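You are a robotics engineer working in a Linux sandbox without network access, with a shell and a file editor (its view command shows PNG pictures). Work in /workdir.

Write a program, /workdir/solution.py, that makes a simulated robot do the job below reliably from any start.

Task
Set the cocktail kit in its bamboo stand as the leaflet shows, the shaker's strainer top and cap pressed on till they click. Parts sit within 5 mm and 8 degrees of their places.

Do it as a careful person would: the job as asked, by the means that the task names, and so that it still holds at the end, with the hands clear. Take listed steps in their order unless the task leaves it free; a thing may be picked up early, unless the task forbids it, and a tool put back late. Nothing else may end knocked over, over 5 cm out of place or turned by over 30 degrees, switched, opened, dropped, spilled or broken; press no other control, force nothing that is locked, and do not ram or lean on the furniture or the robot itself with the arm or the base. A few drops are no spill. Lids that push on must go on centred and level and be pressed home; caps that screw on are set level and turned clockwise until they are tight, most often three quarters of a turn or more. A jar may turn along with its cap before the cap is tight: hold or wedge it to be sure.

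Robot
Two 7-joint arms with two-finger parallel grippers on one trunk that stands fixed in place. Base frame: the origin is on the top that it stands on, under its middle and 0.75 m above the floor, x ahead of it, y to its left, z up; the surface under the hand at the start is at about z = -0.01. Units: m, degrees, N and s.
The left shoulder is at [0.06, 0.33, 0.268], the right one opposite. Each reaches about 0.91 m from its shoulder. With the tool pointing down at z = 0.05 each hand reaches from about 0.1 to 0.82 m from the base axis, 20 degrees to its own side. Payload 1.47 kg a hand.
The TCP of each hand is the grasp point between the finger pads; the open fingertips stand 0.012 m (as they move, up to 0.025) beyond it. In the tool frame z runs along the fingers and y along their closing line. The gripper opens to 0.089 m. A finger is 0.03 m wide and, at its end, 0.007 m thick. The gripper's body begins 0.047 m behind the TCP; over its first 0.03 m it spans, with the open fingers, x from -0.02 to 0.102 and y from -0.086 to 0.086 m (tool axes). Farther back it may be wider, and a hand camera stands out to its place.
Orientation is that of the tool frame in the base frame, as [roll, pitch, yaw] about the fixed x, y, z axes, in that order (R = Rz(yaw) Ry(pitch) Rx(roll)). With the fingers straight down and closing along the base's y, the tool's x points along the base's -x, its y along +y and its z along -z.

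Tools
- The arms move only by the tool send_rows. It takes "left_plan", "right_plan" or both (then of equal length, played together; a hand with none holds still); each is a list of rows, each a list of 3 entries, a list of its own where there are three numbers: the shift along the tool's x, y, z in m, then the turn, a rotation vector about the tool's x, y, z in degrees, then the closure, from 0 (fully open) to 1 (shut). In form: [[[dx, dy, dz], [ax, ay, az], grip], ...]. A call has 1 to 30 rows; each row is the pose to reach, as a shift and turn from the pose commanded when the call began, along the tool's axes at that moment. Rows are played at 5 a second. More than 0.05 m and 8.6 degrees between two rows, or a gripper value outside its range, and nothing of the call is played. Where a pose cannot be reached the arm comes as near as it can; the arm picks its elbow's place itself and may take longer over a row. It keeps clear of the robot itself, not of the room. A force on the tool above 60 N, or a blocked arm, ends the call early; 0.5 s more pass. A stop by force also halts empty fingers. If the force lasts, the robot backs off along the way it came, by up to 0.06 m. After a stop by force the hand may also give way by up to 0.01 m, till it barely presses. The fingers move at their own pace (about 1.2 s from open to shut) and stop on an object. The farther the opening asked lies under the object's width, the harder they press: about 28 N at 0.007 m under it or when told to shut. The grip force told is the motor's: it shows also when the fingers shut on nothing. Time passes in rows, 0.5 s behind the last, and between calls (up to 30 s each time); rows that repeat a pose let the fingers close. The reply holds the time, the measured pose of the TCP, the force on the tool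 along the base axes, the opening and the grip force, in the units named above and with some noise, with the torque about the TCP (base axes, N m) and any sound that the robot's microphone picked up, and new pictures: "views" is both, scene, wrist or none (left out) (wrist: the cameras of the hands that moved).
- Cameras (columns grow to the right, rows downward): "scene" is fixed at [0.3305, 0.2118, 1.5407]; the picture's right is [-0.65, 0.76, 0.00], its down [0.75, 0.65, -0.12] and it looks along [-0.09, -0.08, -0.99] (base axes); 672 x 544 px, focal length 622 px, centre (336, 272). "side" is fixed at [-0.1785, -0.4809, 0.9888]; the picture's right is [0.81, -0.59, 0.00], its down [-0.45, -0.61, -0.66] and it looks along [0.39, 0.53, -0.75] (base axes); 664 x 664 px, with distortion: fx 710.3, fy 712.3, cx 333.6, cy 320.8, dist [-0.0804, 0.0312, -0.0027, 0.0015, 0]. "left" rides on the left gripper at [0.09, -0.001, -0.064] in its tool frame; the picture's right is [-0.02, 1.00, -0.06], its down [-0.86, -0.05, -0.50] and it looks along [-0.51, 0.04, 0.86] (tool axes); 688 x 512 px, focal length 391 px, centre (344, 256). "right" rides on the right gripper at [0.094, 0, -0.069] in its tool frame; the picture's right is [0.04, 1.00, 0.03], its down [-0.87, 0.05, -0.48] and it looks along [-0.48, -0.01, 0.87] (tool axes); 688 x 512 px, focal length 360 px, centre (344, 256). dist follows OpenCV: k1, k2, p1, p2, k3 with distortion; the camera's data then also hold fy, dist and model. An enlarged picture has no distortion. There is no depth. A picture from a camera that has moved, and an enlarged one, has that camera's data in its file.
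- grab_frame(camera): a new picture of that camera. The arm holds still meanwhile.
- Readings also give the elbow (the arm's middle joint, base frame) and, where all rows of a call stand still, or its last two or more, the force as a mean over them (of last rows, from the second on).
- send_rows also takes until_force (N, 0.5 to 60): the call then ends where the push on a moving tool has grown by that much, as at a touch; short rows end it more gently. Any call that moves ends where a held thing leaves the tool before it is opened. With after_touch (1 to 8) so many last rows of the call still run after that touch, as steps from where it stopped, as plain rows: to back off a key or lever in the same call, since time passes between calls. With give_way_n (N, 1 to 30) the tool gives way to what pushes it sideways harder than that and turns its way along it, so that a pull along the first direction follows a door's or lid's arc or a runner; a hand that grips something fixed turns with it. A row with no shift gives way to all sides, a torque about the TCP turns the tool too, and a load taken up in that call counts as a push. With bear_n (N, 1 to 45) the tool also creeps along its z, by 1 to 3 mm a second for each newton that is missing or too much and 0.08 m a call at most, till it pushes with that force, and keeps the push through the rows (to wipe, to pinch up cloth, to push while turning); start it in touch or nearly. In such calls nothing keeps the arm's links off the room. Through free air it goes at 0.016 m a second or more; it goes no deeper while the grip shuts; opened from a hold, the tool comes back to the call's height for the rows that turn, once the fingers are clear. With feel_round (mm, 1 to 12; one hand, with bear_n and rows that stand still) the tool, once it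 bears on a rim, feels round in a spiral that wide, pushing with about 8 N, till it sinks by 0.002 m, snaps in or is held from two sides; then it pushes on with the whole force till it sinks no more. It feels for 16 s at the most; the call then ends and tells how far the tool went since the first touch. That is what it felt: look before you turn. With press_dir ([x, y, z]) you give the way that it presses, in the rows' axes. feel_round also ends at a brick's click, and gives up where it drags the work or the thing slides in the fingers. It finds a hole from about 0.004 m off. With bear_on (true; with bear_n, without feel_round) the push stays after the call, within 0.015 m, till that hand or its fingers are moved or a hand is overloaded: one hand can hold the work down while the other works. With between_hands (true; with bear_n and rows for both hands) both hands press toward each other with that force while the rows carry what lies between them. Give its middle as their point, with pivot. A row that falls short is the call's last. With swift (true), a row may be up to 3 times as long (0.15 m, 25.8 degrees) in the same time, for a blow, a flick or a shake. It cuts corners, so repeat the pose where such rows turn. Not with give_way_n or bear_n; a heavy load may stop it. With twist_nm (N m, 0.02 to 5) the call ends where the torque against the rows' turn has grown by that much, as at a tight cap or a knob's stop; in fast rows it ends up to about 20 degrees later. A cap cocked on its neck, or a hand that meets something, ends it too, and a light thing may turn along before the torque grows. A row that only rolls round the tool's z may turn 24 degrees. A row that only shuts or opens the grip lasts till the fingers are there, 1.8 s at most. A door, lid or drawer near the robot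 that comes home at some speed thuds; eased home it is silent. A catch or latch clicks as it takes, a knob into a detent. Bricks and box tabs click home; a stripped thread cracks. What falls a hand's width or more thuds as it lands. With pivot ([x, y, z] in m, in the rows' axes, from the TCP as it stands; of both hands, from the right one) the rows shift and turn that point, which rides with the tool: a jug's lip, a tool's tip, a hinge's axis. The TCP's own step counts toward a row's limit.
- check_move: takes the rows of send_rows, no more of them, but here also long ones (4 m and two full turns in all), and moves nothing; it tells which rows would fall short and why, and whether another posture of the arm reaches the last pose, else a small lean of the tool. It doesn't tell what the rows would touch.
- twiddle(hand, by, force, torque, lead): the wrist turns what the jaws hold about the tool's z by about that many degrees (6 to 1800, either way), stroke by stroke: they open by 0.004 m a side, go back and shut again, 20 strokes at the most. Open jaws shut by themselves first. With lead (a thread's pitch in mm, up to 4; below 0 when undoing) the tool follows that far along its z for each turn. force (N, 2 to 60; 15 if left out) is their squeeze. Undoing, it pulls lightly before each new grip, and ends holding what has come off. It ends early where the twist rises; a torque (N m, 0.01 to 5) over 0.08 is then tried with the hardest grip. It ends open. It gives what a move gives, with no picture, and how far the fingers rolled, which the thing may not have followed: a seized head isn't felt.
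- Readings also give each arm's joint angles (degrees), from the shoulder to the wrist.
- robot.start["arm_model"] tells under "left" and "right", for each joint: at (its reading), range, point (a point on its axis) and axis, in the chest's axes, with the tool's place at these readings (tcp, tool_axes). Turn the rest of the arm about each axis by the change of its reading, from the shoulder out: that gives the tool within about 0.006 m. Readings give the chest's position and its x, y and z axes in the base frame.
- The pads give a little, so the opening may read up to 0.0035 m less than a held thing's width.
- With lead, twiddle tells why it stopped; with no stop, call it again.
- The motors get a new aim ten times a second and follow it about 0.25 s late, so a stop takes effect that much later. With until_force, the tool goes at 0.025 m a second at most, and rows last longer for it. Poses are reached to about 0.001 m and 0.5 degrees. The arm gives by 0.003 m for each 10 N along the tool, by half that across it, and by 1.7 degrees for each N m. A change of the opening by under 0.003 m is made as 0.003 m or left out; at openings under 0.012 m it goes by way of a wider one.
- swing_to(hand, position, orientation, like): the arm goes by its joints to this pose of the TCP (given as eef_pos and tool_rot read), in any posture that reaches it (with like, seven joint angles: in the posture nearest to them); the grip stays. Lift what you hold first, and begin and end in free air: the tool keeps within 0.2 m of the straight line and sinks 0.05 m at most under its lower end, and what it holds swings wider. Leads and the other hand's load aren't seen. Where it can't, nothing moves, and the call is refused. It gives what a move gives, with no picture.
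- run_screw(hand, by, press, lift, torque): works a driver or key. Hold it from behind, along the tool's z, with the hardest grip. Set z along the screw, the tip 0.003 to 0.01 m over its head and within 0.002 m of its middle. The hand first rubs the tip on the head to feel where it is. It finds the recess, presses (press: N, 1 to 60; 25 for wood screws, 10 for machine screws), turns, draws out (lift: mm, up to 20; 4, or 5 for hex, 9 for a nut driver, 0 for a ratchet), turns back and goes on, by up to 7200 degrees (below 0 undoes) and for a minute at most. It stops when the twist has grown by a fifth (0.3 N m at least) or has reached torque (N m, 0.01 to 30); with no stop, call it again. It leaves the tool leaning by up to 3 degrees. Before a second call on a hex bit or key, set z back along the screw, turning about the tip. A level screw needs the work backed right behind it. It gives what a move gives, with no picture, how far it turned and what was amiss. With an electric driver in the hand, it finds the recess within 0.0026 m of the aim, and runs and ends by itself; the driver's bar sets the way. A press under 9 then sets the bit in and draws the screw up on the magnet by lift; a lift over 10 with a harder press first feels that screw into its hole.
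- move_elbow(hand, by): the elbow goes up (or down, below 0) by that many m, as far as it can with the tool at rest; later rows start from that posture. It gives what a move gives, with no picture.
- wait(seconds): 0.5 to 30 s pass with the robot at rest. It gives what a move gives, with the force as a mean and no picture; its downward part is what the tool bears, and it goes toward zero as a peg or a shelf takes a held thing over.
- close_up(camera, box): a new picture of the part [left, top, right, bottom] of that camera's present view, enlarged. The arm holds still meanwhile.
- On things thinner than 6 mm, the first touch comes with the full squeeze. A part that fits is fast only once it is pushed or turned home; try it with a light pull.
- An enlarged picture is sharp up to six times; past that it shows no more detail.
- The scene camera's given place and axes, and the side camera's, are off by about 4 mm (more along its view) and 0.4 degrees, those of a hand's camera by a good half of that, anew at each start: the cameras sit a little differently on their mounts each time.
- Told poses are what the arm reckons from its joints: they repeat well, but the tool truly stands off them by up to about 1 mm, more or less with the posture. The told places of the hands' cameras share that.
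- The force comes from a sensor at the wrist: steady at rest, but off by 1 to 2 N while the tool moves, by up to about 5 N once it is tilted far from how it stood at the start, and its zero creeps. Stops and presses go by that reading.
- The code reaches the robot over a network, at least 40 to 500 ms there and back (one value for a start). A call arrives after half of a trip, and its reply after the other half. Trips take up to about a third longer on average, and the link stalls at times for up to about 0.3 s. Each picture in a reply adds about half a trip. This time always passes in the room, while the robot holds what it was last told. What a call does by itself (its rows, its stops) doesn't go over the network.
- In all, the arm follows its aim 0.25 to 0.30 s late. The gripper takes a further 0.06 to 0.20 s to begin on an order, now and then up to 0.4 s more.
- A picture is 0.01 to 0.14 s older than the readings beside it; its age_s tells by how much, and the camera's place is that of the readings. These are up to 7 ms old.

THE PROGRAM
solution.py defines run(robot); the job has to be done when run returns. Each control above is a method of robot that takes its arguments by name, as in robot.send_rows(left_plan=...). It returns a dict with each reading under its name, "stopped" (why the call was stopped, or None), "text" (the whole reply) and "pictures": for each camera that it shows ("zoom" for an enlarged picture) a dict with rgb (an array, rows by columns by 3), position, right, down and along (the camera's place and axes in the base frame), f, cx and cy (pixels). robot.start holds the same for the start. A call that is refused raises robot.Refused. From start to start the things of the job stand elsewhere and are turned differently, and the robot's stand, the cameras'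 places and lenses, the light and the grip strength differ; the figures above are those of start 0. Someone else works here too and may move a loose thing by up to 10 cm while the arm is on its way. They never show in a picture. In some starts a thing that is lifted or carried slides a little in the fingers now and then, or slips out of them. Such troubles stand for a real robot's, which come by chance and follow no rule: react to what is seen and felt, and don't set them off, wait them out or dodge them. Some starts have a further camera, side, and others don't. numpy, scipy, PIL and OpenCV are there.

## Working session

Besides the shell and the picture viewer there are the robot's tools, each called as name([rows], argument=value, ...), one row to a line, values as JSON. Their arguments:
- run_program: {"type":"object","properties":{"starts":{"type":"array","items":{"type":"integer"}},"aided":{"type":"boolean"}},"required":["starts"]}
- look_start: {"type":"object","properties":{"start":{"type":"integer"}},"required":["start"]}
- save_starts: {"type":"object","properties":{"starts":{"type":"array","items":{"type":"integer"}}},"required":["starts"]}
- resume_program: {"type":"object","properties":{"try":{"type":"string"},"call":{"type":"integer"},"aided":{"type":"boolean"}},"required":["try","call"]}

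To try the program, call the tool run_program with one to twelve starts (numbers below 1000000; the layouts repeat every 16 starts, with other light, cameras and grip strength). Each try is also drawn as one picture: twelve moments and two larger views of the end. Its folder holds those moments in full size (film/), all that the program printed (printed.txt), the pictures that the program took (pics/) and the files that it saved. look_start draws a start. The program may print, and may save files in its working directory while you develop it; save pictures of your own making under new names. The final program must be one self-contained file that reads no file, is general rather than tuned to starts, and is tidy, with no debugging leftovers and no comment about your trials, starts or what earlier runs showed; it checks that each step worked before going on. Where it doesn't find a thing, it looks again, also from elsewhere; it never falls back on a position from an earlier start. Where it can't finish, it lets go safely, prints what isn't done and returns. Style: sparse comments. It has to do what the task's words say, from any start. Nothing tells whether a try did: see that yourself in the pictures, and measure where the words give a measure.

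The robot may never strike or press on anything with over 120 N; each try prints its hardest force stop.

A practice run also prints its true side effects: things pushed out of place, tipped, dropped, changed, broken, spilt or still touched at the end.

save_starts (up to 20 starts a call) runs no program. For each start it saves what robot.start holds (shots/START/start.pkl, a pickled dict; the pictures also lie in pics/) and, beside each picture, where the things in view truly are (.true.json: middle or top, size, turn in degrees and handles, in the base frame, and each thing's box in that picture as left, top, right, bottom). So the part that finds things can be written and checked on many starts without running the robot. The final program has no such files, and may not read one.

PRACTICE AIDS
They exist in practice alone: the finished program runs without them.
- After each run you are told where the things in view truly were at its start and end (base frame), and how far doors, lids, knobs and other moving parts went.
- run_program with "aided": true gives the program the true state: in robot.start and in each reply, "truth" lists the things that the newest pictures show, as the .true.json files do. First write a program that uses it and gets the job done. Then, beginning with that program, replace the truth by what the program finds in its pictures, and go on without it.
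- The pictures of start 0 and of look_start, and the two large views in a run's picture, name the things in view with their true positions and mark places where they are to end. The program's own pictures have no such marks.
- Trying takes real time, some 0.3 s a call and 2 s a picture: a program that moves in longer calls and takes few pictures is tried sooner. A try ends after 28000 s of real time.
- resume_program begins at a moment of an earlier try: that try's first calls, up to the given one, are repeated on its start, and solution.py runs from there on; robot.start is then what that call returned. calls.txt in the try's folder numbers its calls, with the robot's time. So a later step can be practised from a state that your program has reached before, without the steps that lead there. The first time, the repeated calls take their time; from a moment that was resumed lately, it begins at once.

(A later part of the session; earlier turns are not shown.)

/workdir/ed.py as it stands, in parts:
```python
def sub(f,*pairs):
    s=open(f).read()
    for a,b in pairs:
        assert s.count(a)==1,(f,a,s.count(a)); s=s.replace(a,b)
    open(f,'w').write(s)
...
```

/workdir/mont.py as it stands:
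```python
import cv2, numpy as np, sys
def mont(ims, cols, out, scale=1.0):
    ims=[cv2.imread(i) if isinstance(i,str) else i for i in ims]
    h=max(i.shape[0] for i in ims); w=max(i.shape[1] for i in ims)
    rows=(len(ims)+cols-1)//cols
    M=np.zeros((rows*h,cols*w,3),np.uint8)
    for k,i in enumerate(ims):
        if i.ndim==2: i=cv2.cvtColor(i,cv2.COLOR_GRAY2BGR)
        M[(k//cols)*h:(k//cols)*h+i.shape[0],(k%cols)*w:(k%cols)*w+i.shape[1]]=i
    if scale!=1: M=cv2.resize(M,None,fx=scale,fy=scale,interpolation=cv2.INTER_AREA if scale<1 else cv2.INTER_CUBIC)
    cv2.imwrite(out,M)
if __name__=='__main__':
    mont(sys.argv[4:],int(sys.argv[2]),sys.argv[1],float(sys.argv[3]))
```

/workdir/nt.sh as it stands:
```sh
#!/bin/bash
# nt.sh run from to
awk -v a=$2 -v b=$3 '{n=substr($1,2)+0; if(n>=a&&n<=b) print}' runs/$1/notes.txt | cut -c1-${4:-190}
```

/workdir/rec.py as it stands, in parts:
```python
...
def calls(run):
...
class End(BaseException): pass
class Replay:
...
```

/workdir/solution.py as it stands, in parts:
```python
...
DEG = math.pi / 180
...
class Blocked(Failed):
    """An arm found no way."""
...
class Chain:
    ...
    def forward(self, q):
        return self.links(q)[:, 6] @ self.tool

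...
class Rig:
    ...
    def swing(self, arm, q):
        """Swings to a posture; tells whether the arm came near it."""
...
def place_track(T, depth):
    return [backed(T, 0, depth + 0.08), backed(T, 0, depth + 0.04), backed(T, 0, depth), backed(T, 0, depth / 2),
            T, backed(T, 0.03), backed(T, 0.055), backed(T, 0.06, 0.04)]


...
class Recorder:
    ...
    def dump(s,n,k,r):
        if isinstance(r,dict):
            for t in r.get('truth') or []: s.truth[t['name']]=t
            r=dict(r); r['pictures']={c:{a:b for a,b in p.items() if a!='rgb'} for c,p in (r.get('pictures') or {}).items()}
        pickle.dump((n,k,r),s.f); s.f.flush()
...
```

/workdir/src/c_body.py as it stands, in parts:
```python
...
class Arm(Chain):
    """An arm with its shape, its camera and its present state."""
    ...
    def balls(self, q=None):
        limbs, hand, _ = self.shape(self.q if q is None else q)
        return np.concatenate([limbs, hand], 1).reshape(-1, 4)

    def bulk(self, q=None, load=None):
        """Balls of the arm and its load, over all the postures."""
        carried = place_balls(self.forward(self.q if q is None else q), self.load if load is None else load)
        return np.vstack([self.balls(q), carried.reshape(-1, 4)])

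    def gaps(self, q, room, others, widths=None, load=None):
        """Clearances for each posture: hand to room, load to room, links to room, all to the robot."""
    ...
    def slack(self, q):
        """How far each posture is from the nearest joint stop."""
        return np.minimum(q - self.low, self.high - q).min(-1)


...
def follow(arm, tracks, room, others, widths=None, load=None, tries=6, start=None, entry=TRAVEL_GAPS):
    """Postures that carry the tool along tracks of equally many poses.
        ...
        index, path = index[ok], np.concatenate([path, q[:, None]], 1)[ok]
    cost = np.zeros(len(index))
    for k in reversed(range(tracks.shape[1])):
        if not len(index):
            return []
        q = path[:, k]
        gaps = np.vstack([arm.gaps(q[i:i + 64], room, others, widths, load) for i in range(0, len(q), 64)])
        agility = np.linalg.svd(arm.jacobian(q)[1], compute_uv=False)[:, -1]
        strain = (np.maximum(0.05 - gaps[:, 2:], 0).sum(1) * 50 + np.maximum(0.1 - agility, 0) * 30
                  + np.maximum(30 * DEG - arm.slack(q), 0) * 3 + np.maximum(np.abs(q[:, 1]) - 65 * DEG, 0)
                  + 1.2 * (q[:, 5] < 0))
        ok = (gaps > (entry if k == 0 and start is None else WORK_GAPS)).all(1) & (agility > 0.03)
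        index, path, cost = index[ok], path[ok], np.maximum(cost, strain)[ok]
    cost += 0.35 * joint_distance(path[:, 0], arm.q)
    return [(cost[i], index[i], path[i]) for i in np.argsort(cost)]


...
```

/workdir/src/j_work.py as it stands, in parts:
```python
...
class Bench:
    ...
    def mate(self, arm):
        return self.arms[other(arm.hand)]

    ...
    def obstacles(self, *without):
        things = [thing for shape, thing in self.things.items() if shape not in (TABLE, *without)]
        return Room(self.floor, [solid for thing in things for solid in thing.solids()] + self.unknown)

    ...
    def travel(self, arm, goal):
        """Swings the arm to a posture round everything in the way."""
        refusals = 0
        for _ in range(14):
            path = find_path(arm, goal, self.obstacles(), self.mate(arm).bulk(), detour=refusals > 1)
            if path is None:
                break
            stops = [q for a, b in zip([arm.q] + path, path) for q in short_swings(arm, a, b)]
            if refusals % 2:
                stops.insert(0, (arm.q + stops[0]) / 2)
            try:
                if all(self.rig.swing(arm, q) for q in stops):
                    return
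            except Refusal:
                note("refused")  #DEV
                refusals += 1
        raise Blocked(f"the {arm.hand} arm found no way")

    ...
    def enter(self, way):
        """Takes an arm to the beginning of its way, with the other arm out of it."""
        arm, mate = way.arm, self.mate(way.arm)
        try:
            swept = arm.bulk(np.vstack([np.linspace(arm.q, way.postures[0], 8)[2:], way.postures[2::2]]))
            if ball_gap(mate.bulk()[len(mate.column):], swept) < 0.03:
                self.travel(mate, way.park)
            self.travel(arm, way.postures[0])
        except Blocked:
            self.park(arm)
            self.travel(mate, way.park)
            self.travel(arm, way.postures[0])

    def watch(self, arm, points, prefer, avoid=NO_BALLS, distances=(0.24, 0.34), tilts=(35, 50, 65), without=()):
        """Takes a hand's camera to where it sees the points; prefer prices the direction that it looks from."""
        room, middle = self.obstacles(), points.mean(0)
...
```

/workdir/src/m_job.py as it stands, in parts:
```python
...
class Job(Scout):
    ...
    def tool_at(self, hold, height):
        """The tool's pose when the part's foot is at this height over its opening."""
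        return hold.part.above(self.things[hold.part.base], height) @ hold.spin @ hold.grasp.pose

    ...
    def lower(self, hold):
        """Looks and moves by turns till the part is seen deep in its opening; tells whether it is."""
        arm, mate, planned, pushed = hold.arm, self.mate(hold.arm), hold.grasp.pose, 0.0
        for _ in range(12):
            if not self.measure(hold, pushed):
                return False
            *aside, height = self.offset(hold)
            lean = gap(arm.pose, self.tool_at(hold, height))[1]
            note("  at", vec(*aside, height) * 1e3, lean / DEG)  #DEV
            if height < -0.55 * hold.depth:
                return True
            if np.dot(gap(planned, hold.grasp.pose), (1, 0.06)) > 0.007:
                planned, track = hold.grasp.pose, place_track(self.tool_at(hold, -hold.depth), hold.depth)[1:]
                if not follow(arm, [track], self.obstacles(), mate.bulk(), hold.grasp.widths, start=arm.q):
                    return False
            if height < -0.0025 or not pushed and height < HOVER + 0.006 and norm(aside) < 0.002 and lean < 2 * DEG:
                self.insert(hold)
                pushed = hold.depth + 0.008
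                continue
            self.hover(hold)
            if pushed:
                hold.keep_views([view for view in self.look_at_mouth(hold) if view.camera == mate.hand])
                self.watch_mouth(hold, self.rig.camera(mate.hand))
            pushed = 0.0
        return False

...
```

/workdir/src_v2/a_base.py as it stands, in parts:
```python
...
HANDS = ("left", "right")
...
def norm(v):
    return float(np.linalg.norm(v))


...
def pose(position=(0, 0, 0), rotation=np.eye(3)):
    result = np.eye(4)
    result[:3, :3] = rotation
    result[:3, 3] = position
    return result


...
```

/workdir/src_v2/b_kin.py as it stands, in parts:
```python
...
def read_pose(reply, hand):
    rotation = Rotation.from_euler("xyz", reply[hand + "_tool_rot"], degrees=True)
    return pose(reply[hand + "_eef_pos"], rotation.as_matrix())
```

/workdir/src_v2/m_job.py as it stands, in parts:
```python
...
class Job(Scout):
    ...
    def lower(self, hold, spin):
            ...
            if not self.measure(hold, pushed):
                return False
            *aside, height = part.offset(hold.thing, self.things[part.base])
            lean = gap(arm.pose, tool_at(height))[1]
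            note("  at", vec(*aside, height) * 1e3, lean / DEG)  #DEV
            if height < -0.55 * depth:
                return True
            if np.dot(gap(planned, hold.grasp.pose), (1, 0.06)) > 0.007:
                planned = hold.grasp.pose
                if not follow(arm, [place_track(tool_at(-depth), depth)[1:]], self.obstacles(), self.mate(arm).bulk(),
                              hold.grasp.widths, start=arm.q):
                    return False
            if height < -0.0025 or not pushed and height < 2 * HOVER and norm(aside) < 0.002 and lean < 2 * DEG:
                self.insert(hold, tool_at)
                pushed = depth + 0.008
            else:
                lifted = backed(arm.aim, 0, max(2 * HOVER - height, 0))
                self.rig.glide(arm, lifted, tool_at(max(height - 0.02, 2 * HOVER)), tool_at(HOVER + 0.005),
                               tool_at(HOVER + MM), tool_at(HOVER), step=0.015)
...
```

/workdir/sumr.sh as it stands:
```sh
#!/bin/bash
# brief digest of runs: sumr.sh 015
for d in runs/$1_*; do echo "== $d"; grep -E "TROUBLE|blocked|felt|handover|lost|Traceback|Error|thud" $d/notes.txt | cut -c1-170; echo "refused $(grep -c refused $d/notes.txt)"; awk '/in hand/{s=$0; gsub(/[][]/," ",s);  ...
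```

View /workdir/v/a.png

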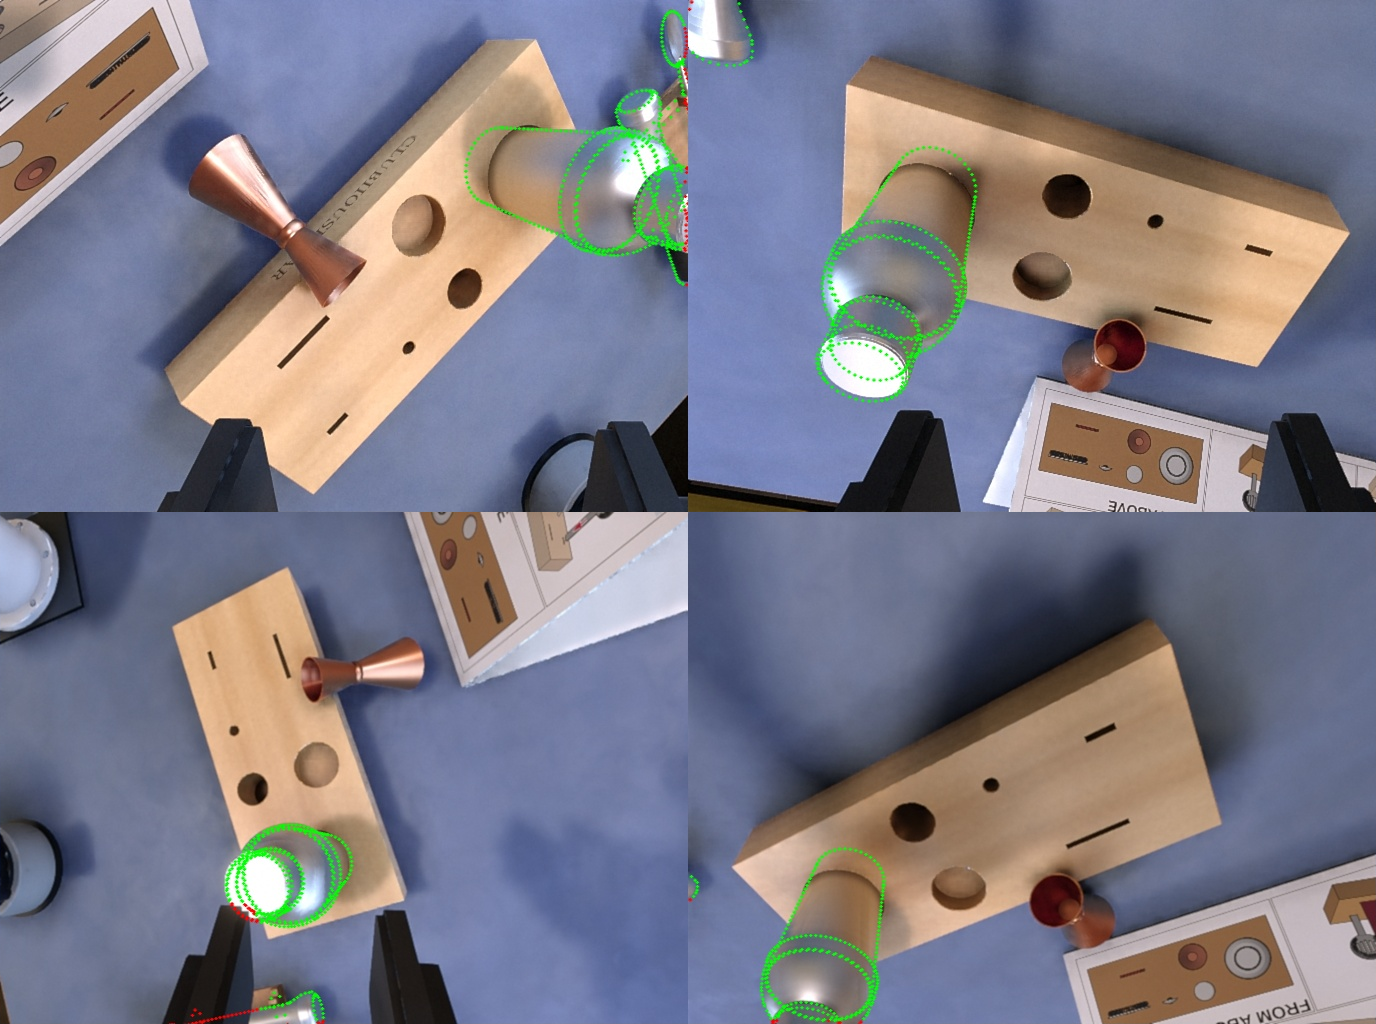

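```bash
cd /workdir; ./nt.sh 015_start104 76 140 150| grep -v anchor; echo; ./nt.sh 015_start104 310 450 150 | grep -v anchor; echo; ./nt.sh 015_start105 236 275 150 | grep -v anchor; echo; ./nt.sh 015_start108 110 185 150 | grep -v anchor; echo;  ./nt.sh 015_start107 140 180 150 | grep -v anchor
```

```text
[77 127]   check [0.78 0.7 ] [ -0.87   0.12 -29.39] 0.1717 
[77 127] direct 1.81
[77 127] take strainer top right h43 w30.8 a0+ pad(0,9) None
[80 133]   before grasp right 0.7678 1 [-0.43  0.39  0.82]
[82 135]   before grasp right 0.7977 1 [ 0.11 -0.12 -0.03]
[84 139]   width 0.0308 0.03077
[85 142]     ! send_rows stopped in row 8 (right hand): the held thing left the tool; the commanded pose is now the measured one 
[85 142] TROUBLE strainer top it slipped out of the fingers
[106 172] found ['strainer top 0.95+0.00 [ 232. -135.  133.] [0. 1.]', 'strainer top 0.77+0.04 [122.  90.  16.] [0. 1.]']
[106 172] direct 1.465
[106 172] take strainer top left h43 w30.8 a0+ pad(0,9) None
[111 184]   before grasp left 0.1953 1 [-2.76 -3.17 -0.11]
[111 184] TROUBLE strainer top it is not where it was
[131 210] found ['strainer top 0.32+0.04 [ 402. -342.   17.] [0. 1.]', 'strainer top 0.33+0.00 [  84. -281.   17.] [ 0. -1.]']

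[319 499]   in hand [0.72 0.66] [-0.3   0.83  0.62] 0.4327
[319 499]   at [-1.94  1.45 80.26] 0.5584
[322 502]   in hand [0.68 0.82] [-0.39  0.03 -0.71] 0.1607
[322 502]   at [0.28 0.23 7.45] 0.1404
[324 510]     ! send_rows stopped in row 15 (right hand): the force on the tool changed by as much as was asked; the commanded pose now  
[324 510]   sunk [  0.15  -0.51 -37.13] [-0.4 -0.3  0.7]
[326 510]   in hand [0.59 0.78] [-0.07 -0.   -0.97] 0.2329
[326 510]   at [  0.37  -0.14 -36.02] 0.2015
[331 515]   check [0.67 0.75] [  0.37  -0.28 -39.13] 1.539 
[338 529]   width 0.0052 0.005192
[343 534]   check [0.51 0.57] [  0.24  -1.06 -30.61] 1.042 
[343 534] TROUBLE bar spoon it is not seen in its place
[364 566] found ['bar spoon 0.84+0.04 [ 114. -169.  101.] [0.1 1. ]', 'bar spoon 0.84+0.00 [ 114. -169.  102.] [0.1 1. ]']
[397 608] TROUBLE bar spoon the right arm found no way
[419 639] found ['bar spoon 0.83+0.04 [ 114. -169.  101.] [0.1 1. ]', 'bar spoon 0.47+0.04 [  35. -259.    7.] [-1.  0.]']
[419 639] TROUBLE bar spoon no hand can get at it
[439 668] found ['bar spoon 0.82+0.04 [ 114. -169.  101.] [0.1 1. ]', 'bar spoon 0.45+0.04 [  36. -259.    6.] [-1.  0.]']
[444 683]   width 0.0048 0.005192
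[449 687]   check [0.74 0.73] [ -1.12   2.19 -39.48] 3.057 
[449 687] direct inf
[449 687] handover 3.653
[449 687] take cocktail strainer right h70 w14.2 a60+ pad(-8,6) h117 w11.8 a30+ pad(0,-6)

[238 389]   before grasp right 0.7696 1 [-0.16 -0.68 -0.46]
[240 391]   before grasp right 0.7836 0.9128 [ 0.18  0.04 -0.28]
[242 396]   width 0.0051 0.005075
[243 398]     ! send_rows stopped in row 7 (right hand): the held thing left the tool; the commanded pose is now the measured one 
[243 398] TROUBLE bar spoon it slipped out of the fingers
[264 430] found ['bar spoon 0.72+0.04 [ 370. -274.   12.] [-1.  0.]', 'bar spoon 0.74+0.00 [ 370. -274.   13.] [1. 0.]']
[264 430] direct 1.796
[264 430] take bar spoon right h115 w5.1 a45+ pad(-8,8) None
[268 442]   before grasp right 0.795 0.9933 [-0.29  0.08 -0.22]
[270 443]   before grasp right 0.8059 0.8725 [-0.15 -0.24  0.03]
[272 448]   width 0.0051 0.005075

[110 173]     ! send_rows  heard: snap
[110 173]   pressed [ 0.65 -0.66 -0.14] [-1.2 -0.1  8. ]
[111 175] direct 3.928
[111 175] take shaker cap right h17 w36.9 a0+ pad(0,15) None
[117 188]   before grasp right 0.7568 1 [ 0.9  -0.6   0.08]
[119 190]   before grasp right 0.5535 0.5556 [-0.72 -0.17  0.07]
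[120 192] TROUBLE shaker cap the fingers met something
[145 232] found ['shaker cap 0.83+0.04 [148. 241.   4.] [0. 1.]', 'shaker cap 0.82+0.00 [148. 240.   3.] [ 0. -1.]']
[145 232] direct 4.011
[145 232] take shaker cap right h17 w36.9 a0+ pad(0,16) None
[150 248]   before grasp right 0.7477 1 [ 0.47 -1.39  0.  ]
[152 250]   before grasp right 0.5725 0.5657 [-0.08 -0.02 -0.03]
[153 253] TROUBLE shaker cap the fingers met something
[176 286] found ['shaker cap 0.83+0.04 [147. 240.   4.] [0. 1.]', 'shaker cap 0.81+0.00 [147. 240.   2.] [ 0. -1.]']
[176 286] direct 3.938
[176 286] take shaker cap right h17 w36.9 a0+ pad(0,15) None
[181 303]   before grasp right 0.745 1 [ 1.01 -0.13  0.17]
[183 305]   before grasp right 0.565 0.5455 [-0.43 -0.36 -0.07]
[185 310]   width 0.0363 0.03692

[173 251] TROUBLE shaker cap the left arm found no way
[177 259]     ! send_rows stopped in row 12 (left hand): the force on the tool changed by as much as was asked; the commanded pose now l 
```

```bash
cd /workdir && cat > exp/cl.py <<'E'
import sys,numpy as np
from rec import calls
C=calls(sys.argv[1]); np.set_printoptions(precision=3,suppress=True,linewidth=200)
for i in range(int(sys.argv[2]),int(sys.argv[3])+1):
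    n,k,r=C[i]
    if n in('close_up','grab_frame','wait'): print(i,n,k.get('camera',''),[p['file'].split('/')[-1] for p in r['pictures'].values()]); continue
    h=k.get('hand') or ('left' if 'left_plan' in k else 'right')
    if isinstance(r,str): print(i,n,h,'REFUSED',np.round(k.get('like',0)).astype(int)); continue
    print(i,n[:5],h,np.round(k['like']).astype(int) if 'like' in k else (len(k[h+'_plan']),np.array(k[h+'_plan'][-1][0])),'->',np.round(r[h+'_joint angles']).astype(int),np.array(r[h+'_eef_pos']),'F',r[h+'_ft_force'],(r['stopped'] or '')[:40])
    if len(sys.argv)>4: print([l for l in r['text'].splitlines() if not l.startswith(('clock','left_','right_','chest'))])
E
./py exp/cl.py 015_start108 118 121 t; ./py exp/cl.py 015_start108 153 153 t; ./py exp/cl.py 015_start108 184 184;  ./nt.sh 015_start107 125 150 | grep -v anchor; ./py exp/cl.py 015_start107 138 150;./py exp/cl.py 015_start107 249 250; ./py exp/cl.py 015_start104 365 372
```

```text
118 send_ right (3, array([0.001, 0.001, 0.07 ])) -> [ 53  37  33 101 -26  49  98] [0.148 0.239 0.057] F [-0.5, -0.1, -0.1] 
["right joints allow a turn about the tool's z of: [110.0, 0.0]"]
119 close_up right ['142_zoom.png']
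120 send_ right (11, array([-0.001,  0.   ,  0.04 ])) -> [ 54  39  32 101 -27  47  98] [0.148 0.239 0.041] F [-0.6, -0.3, -0.2] 
["right hand out of reach, approached as far as the arm can: row 6 (row 6: the arm would meet the robot's body; short by 0.003 m and 0.0 degrees)", "right joints allow a turn about the tool's z of: [100.0, 0.0]"]
121 send_ right (2, array([0., 0., 0.])) -> [ 54  39  32 101 -27  47  98] [0.148 0.239 0.041] F [-0.2, -0.1, 0.0] 
["right joints allow a turn about the tool's z of: [100.0, 0.0]"]
153 send_ right (12, array([-0.  ,  0.  ,  0.04])) -> [ 76  34   6 102  -5  44  84] [0.148 0.24  0.04 ] F [-0.4, -0.1, -0.1] 
["right hand out of reach, approached as far as the arm can: row 7 (row 7: the arm would meet the robot's body; short by 0.004 m and 0.0 degrees)", "right joints allow a turn about the tool's z of: [100.0, 0.0]"]
184 send_ right (11, array([-0.  ,  0.  ,  0.04])) -> [ 62  39  21 102 -19  43  94] [0.147 0.239 0.018] F [-0.2, 0.1, -0.1] 
[130 192]     ! send_rows  heard: snap
[130 192]   pressed [ 0.07 -0.2  -2.15] [-3.  -0.5 13.8]
[131 193]     ! send_rows stopped in row 3 (left hand): the held thing left the tool; the commanded pose is now the measured one 
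[132 195] direct 2.05
[132 195] take shaker cap left h19 w40.1 a30+ pad(0,12) None
[135 200]   before grasp left 0.82 1 [ 0.6  -0.06  0.35]
[137 202]   before grasp left 0.788 1 [ 0.12 -0.1  -0.02]
[139 206]   width 0.04 0.04009
138 send_ left (11, array([0.  , 0.  , 0.04])) -> [-43   5  29 151   2  54   7] [0.287 0.37  0.024] F [-0.4, 0.5, 0.0] 
139 send_ left (2, array([0., 0., 0.])) -> [-43   5  29 152   2  54   7] [0.287 0.37  0.024] F [-0.5, 0.6, 0.0] 
140 send_ left (8, array([-0.05 ,  0.   , -0.087])) -> [-42 -14  27 148   9  75   1] [0.286 0.369 0.123] F [0.0, 1.1, -0.8] 
141 swing left [  4   0  37 113  32  70  79] -> [-12   0  52 113  31  70  80] [ 0.349 -0.062  0.278] F [0.1, 1.1, -0.4] 
142 swing left [  4   0  37 113  32  70  79] -> [-12   0  52 113  31  70  80] [ 0.349 -0.061  0.278] F [-0.1, 0.6, -0.5] 
143 swing left [  4   0  37 113  32  70  79] -> [-12   0  52 113  31  70  80] [ 0.349 -0.061  0.278] F [-0.1, 0.6, -0.7] 
144 swing left [  4   0  37 113  32  70  79] -> [-12   0  52 113  31  70  80] [ 0.349 -0.061  0.278] F [-0.2, 0.6, -0.5] 
145 swing left [  4   0  37 113  32  70  79] -> [-12   0  52 113  31  70  80] [ 0.349 -0.061  0.278] F [-0.2, 0.6, -0.5] 
146 swing left [  4   0  37 113  32  70  79] -> [-12   0  52 113  31  70  80] [ 0.349 -0.061  0.278] F [0.0, 0.7, -0.5] 
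147 swing left [  4   0  37 113  32  70  79] -> [-12   0  52 113  31  70  80] [ 0.349 -0.061  0.278] F [-0.2, 0.6, -0.6] 
148 swing left [  4   0  37 113  32  70  79] -> [-12   0  52 113  31  70  80] [ 0.349 -0.061  0.278] F [-0.2, 0.7, -0.7] 
149 swing left [  4   0  37 113  32  70  79] -> [-12   0  52 113  31  70  80] [ 0.349 -0.061  0.278] F [-0.2, 0.6, -0.6] 
150 swing left [  4   0  37 113  32  70  79] -> [-12   0  52 113  31  70  80] [ 0.349 -0.061  0.278] F [-0.2, 0.5, -0.6] 
249 send_ right (8, array([ 0. ,  0. , -0.1])) -> [ 63  11  24 111  -5  59 135] [0.095 0.182 0.192] F [-0.2, -0.4, -1.0] 
250 swing right [ 39  -1  10 120   0  62 133] -> [ 43   0   9 119   0  61 132] [0.346 0.037 0.218] F [1.2, -1.7, -0.8] stopped (right hand): the held thing lef
365 send_ right (2, array([0., 0., 0.])) -> [-49 -35   0  80   0 115 -60] [ 0.2   -0.497  0.629] F [-0.3, -0.2, 0.1] 
366 swing right [ 44 -58 -13 114 -14 113  28] -> [ 40 -58 -12 114 -12 112  26] [ 0.235 -0.33   0.487] F [0.0, -0.1, -0.4] 
367 swing right [136 -81 -25 147 -27 111 116] -> [128 -78 -24 148 -24 107 110] [ 0.114 -0.174  0.301] F [-0.1, -0.2, 0.1] 
368 swing right [136 -81 -25 147 -27 111 116] -> [128 -78 -24 148 -24 107 110] [ 0.114 -0.174  0.301] F [-0.2, 0.0, 0.1] 
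369 swing right [136 -81 -25 147 -27 111 116] -> [128 -78 -24 148 -24 107 110] [ 0.114 -0.174  0.301] F [0.0, -0.1, 0.2] 
370 swing right [136 -81 -25 147 -27 111 116] -> [128 -78 -24 148 -24 107 110] [ 0.114 -0.174  0.301] F [-0.1, -0.1, 0.1] 
371 swing right [136 -81 -25 147 -27 111 116] -> [128 -78 -24 148 -24 107 110] [ 0.114 -0.174  0.301] F [-0.1, -0.1, 0.1] 
372 swing right [136 -81 -25 147 -27 111 116] -> [128 -78 -24 148 -24 107 110] [ 0.114 -0.174  0.301] F [-0.1, -0.1, 0.0] 
```

```bash
cd /workdir && cat > exp/t13.py <<'E'
from dev import *
from rec import calls
import os
def state(C,i):
    arms={h:Arm(C[0][2],h) for h in HANDS}
    for n,k,r in C[:i+1]:
        if isinstance(r,dict):
            for h,a in arms.items():
                if h+'_joint angles' in r: a.q=np.radians(r[h+'_joint angles']); a.width=r[h+'_width']; a.pose=a.aim=read_pose(r,h)
    return arms
if __name__=='__main__':
  C=calls('015_start108')
  for i in (120,153,184):
    A=state(C,i); a,m=A['right'],A['left']; x,y=a.balls(),m.balls()
    D=np.linalg.norm(x[:,None,:3]-y[None,:,:3],axis=2)-x[:,None,3]-y[None,:,3]
    print(i,np.degrees(m.q).round(),'toolx',a.pose[:3,0])
    for f in np.argsort(D.min(1))[:4]: print('   ',f,len(a.limbs),x[f],y[D[f].argmin()],round(D[f].min()*1e3))
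  for run in sorted(os.listdir('runs')):
    if os.path.exists(f'runs/{run}/rec.pkl'):
        C=calls(run)
        for i,(n,k,r) in enumerate(C):
            if isinstance(r,dict) and 'out of reach' in r.get('text',''): print(run,i,[l[:200] for l in r['text'].splitlines() if 'out of reach' in l])
E
./py exp/t13.py; python3 mont.py v/a.png 2 0.9 runs/015_start108/k117*.jpg runs/015_start108/k119*.jpg runs/015_start108/pics/000_scene.png runs/015_start108/pics/015*.png
```

```text
120 [ 63. -30.   1.  85.   1. 115. -61.] toolx [ 1.  0. -0.]
    39 33 [0.1479 0.251  0.1707 0.039 ] [0.06   0.3301 0.1768 0.05  ] 29
    79 33 [0.1479 0.2978 0.1079 0.015 ] [0.06   0.3301 0.0856 0.05  ] 31
    78 33 [0.1479 0.2936 0.079  0.014 ] [0.06   0.3301 0.0856 0.05  ] 31
    36 33 [0.1509 0.2591 0.1387 0.034 ] [0.06   0.3301 0.1312 0.05  ] 32
153 [ 63. -30.   1.  85.   1. 115. -61.] toolx [ 1.     -0.0017 -0.0017]
    39 33 [0.1478 0.2518 0.1694 0.039 ] [0.06   0.3301 0.1768 0.05  ] 29
    79 33 [0.1478 0.2987 0.1067 0.015 ] [0.06   0.3301 0.0856 0.05  ] 31
    36 33 [0.1508 0.2599 0.1374 0.034 ] [0.06   0.3301 0.1312 0.05  ] 31
    78 33 [0.1477 0.2945 0.0778 0.014 ] [0.06   0.3301 0.0856 0.05  ] 31
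184 [ 63. -30.   1.  85.   1. 115. -61.] toolx [ 1.     -0.0035 -0.0035]
    29 33 [0.1489 0.2397 0.289  0.05  ] [0.06   0.3301 0.268  0.05  ] 29
    79 33 [0.1482 0.2986 0.0855 0.015 ] [0.06   0.3301 0.0856 0.05  ] 29
    39 33 [0.1483 0.2519 0.1484 0.039 ] [0.06   0.3301 0.1312 0.05  ] 30
    41 33 [0.1062 0.2401 0.1266 0.02  ] [0.06   0.3301 0.1312 0.05  ] 31
009_start5 331 ['right hand out of reach, approached as far as the arm can: row 2 (row 2: the arm would meet the other arm; short by 0.015 m and 0.0 degrees)']
012_start101 446 ['right hand out of reach, approached as far as the arm can: row 2 (row 2: the arm would meet the other arm; short by 0.007 m and 0.0 degrees)']
015_start108 120 ["right hand out of reach, approached as far as the arm can: row 6 (row 6: the arm would meet the robot's body; short by 0.003 m and 0.0 degrees)"]
015_start108 153 ["right hand out of reach, approached as far as the arm can: row 7 (row 7: the arm would meet the robot's body; short by 0.004 m and 0.0 degrees)"]
```

View /workdir/v/a.png

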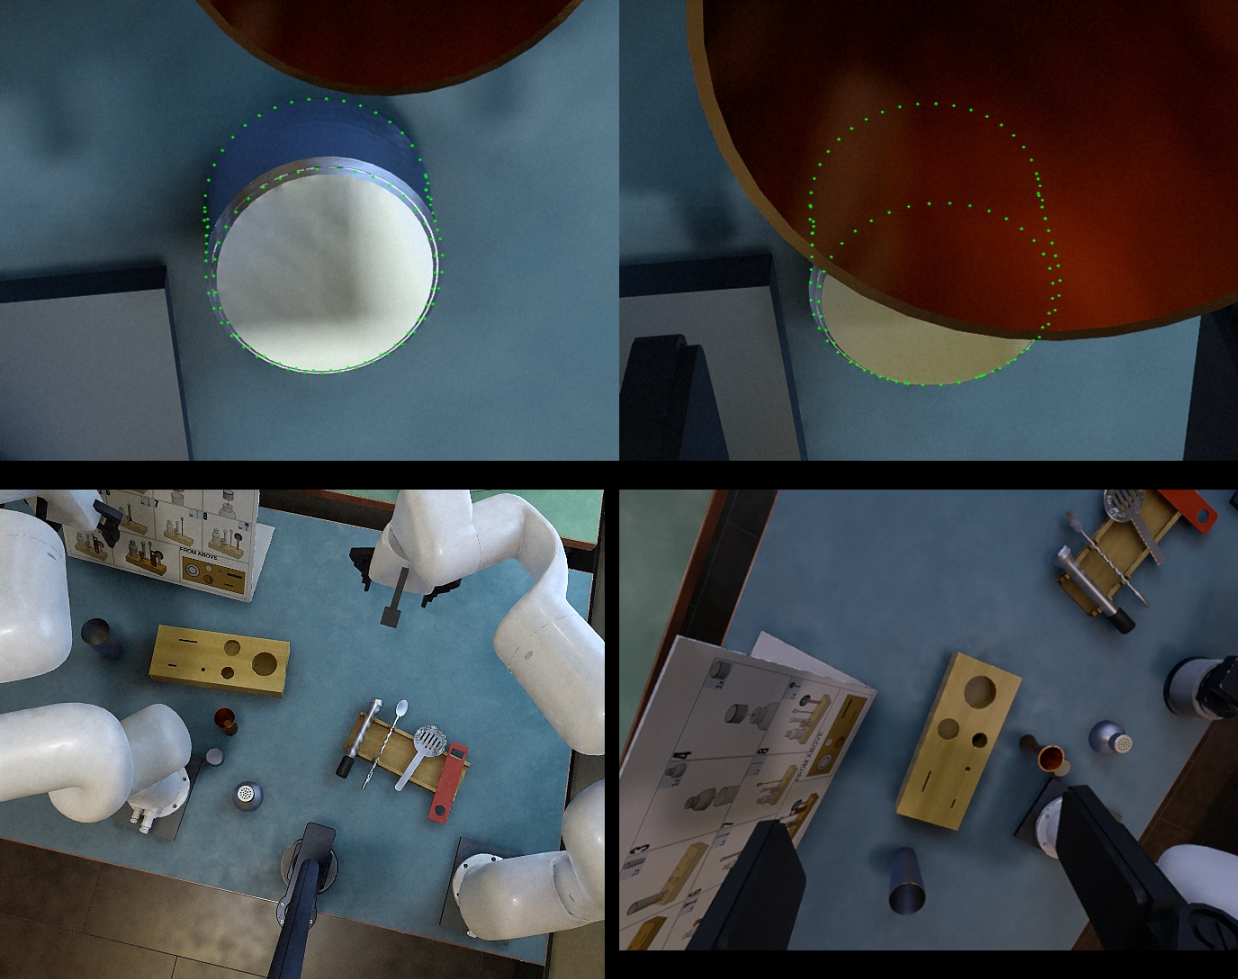

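```bash
cd /workdir
cat > /tmp/e3.py <<'E'
from ed import *
sub('src/c_body.py',
('''        strain = (np.maximum(0.05 - gaps[:, 2:], 0).sum(1) * 50 + np.maximum(0.1 - agility, 0) * 30
                  + np.maximum(30 * DEG - arm.slack(q), 0) * 3 + np.maximum(np.abs(q[:, 1]) - 65 * DEG, 0)
                  + 1.2 * (q[:, 5] < 0))
''','''        strain = (np.maximum(0.05 - gaps[:, 2:], 0).sum(1) * 50 + np.maximum(0.034 - gaps[:, 3], 0) * 250
                  + np.maximum(0.1 - agility, 0) * 30 + np.maximum(30 * DEG - arm.slack(q), 0) * 3
                  + np.maximum(np.abs(q[:, 1]) - 65 * DEG, 0) + 1.2 * (q[:, 5] < 0))
'''))
sub('src/j_work.py',
('''                if all(self.rig.swing(arm, q) for q in stops):
                    return
''','''                if all(self.rig.swing(arm, q) for q in stops) or np.allclose(arm.aim, arm.forward(goal)):
                    return
'''),
('''            self.travel(mate, way.park)
            self.travel(arm, way.postures[0])

''','''            self.travel(mate, way.park)
            self.travel(arm, way.postures[0])
        if np.abs(arm.q - way.postures[0]).max() > 8 * DEG and not self.can_follow(arm, arm.forward(way.postures)):
            raise Blocked(f"the {arm.hand} arm came in another posture")

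    def can_follow(self, arm, track):
        return bool(follow(arm, [track], self.obstacles(), self.mate(arm).bulk(), start=arm.q))

'''))
sub('src/m_job.py',
('''                planned, track = hold.grasp.pose, place_track(self.tool_at(hold, -hold.depth), hold.depth)[1:]
                if not follow(arm, [track], self.obstacles(), mate.bulk(), hold.grasp.widths, start=arm.q):
''','''                planned = hold.grasp.pose
                if not self.can_follow(arm, place_track(self.tool_at(hold, -hold.depth), hold.depth)[1:]):
'''))
E
grep -n "widths" src/*.py | wc -l
cat > exp/grab.py <<'E'
"""grab.py run call: replays a run with its own code and pickles the inputs of find_loose at that call"""
import sys,pickle,os
from rec import *
run,upto=sys.argv[1],int(sys.argv[2])
G={'__name__':'sol'}; os.makedirs('/tmp/rp',exist_ok=True); os.chdir('/tmp/rp')
exec(compile(open(f'/workdir/runs/{run}/solution.py').read(),'sol','exec'),G)
G['keep']=lambda *a:None
R=Replay(run,upto); old=G['Scout'].find_loose
def fl(self,views,area):
    if R.i==upto:
        d=dict(views=[{k:v for k,v in w.__dict__.items() if k not in('cache','free','edgels')} for w in views],area=area,floor=self.floor,things={s.name:(t.pose,t.scale) for s,t in self.things.items()},truth={},start=R.start)
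        os.makedirs('/workdir/cases',exist_ok=True); pickle.dump(d,open(f'/workdir/cases/{run}_{upto}.pkl','wb')); print('saved'); raise End('done')
    return old(self,views,area)
G['Scout'].find_loose=fl
try: G['run'](R)
except End as e: print(e)
E
(time ./py exp/grab.py 015_start107 271) 2>&1 | tail -5 & ./py exp/grab.py 015_start104 106; wait
```

```text
24
The strainer top: it slipped out of the fingers.
saved
done
done

real	0m47.050s
user	0m45.592s
sys	0m0.875s
```

```bash
cd /workdir && ls && wc -l src/* && ls cases && cat /tmp/e3.py
```

```text
build.py
cases
dev.py
ed.py
exp
mont.py
nt.sh
pics
py
rec.py
runs
shots
solution.py
src
src_v1
src_v2
start0
sumr.sh
v
   118 src/a_base.py
    70 src/b_kin.py
   305 src/c_body.py
   102 src/d_view.py
   223 src/e_shapes.py
   174 src/f_fit.py
   124 src/g_rig.py
   285 src/h_plan.py
   104 src/i_find.py
   130 src/j_work.py
   192 src/k_scout.py
   384 src/m_job.py
  2211 total
015_start104_106.pkl
015_start107_271.pkl
from ed import *
sub('src/c_body.py',
('''        strain = (np.maximum(0.05 - gaps[:, 2:], 0).sum(1) * 50 + np.maximum(0.1 - agility, 0) * 30
                  + np.maximum(30 * DEG - arm.slack(q), 0) * 3 + np.maximum(np.abs(q[:, 1]) - 65 * DEG, 0)
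                  + 1.2 * (q[:, 5] < 0))
''','''        strain = (np.maximum(0.05 - gaps[:, 2:], 0).sum(1) * 50 + np.maximum(0.034 - gaps[:, 3], 0) * 250
                  + np.maximum(0.1 - agility, 0) * 30 + np.maximum(30 * DEG - arm.slack(q), 0) * 3
                  + np.maximum(np.abs(q[:, 1]) - 65 * DEG, 0) + 1.2 * (q[:, 5] < 0))
'''))
sub('src/j_work.py',
('''                if all(self.rig.swing(arm, q) for q in stops):
                    return
''','''                if all(self.rig.swing(arm, q) for q in stops) or np.allclose(arm.aim, arm.forward(goal)):
                    return
'''),
('''            self.travel(mate, way.park)
            self.travel(arm, way.postures[0])

''','''            self.travel(mate, way.park)
            self.travel(arm, way.postures[0])
        if np.abs(arm.q - way.postures[0]).max() > 8 * DEG and not self.can_follow(arm, arm.forward(way.postures)):
            raise Blocked(f"the {arm.hand} arm came in another posture")

    def can_follow(self, arm, track):
        return bool(follow(arm, [track], self.obstacles(), self.mate(arm).bulk(), start=arm.q))

'''))
sub('src/m_job.py',
('''                planned, track = hold.grasp.pose, place_track(self.tool_at(hold, -hold.depth), hold.depth)[1:]
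                if not follow(arm, [track], self.obstacles(), mate.bulk(), hold.grasp.widths, start=arm.q):
''','''                planned = hold.grasp.pose
                if not self.can_follow(arm, place_track(self.tool_at(hold, -hold.depth), hold.depth)[1:]):
'''))
```

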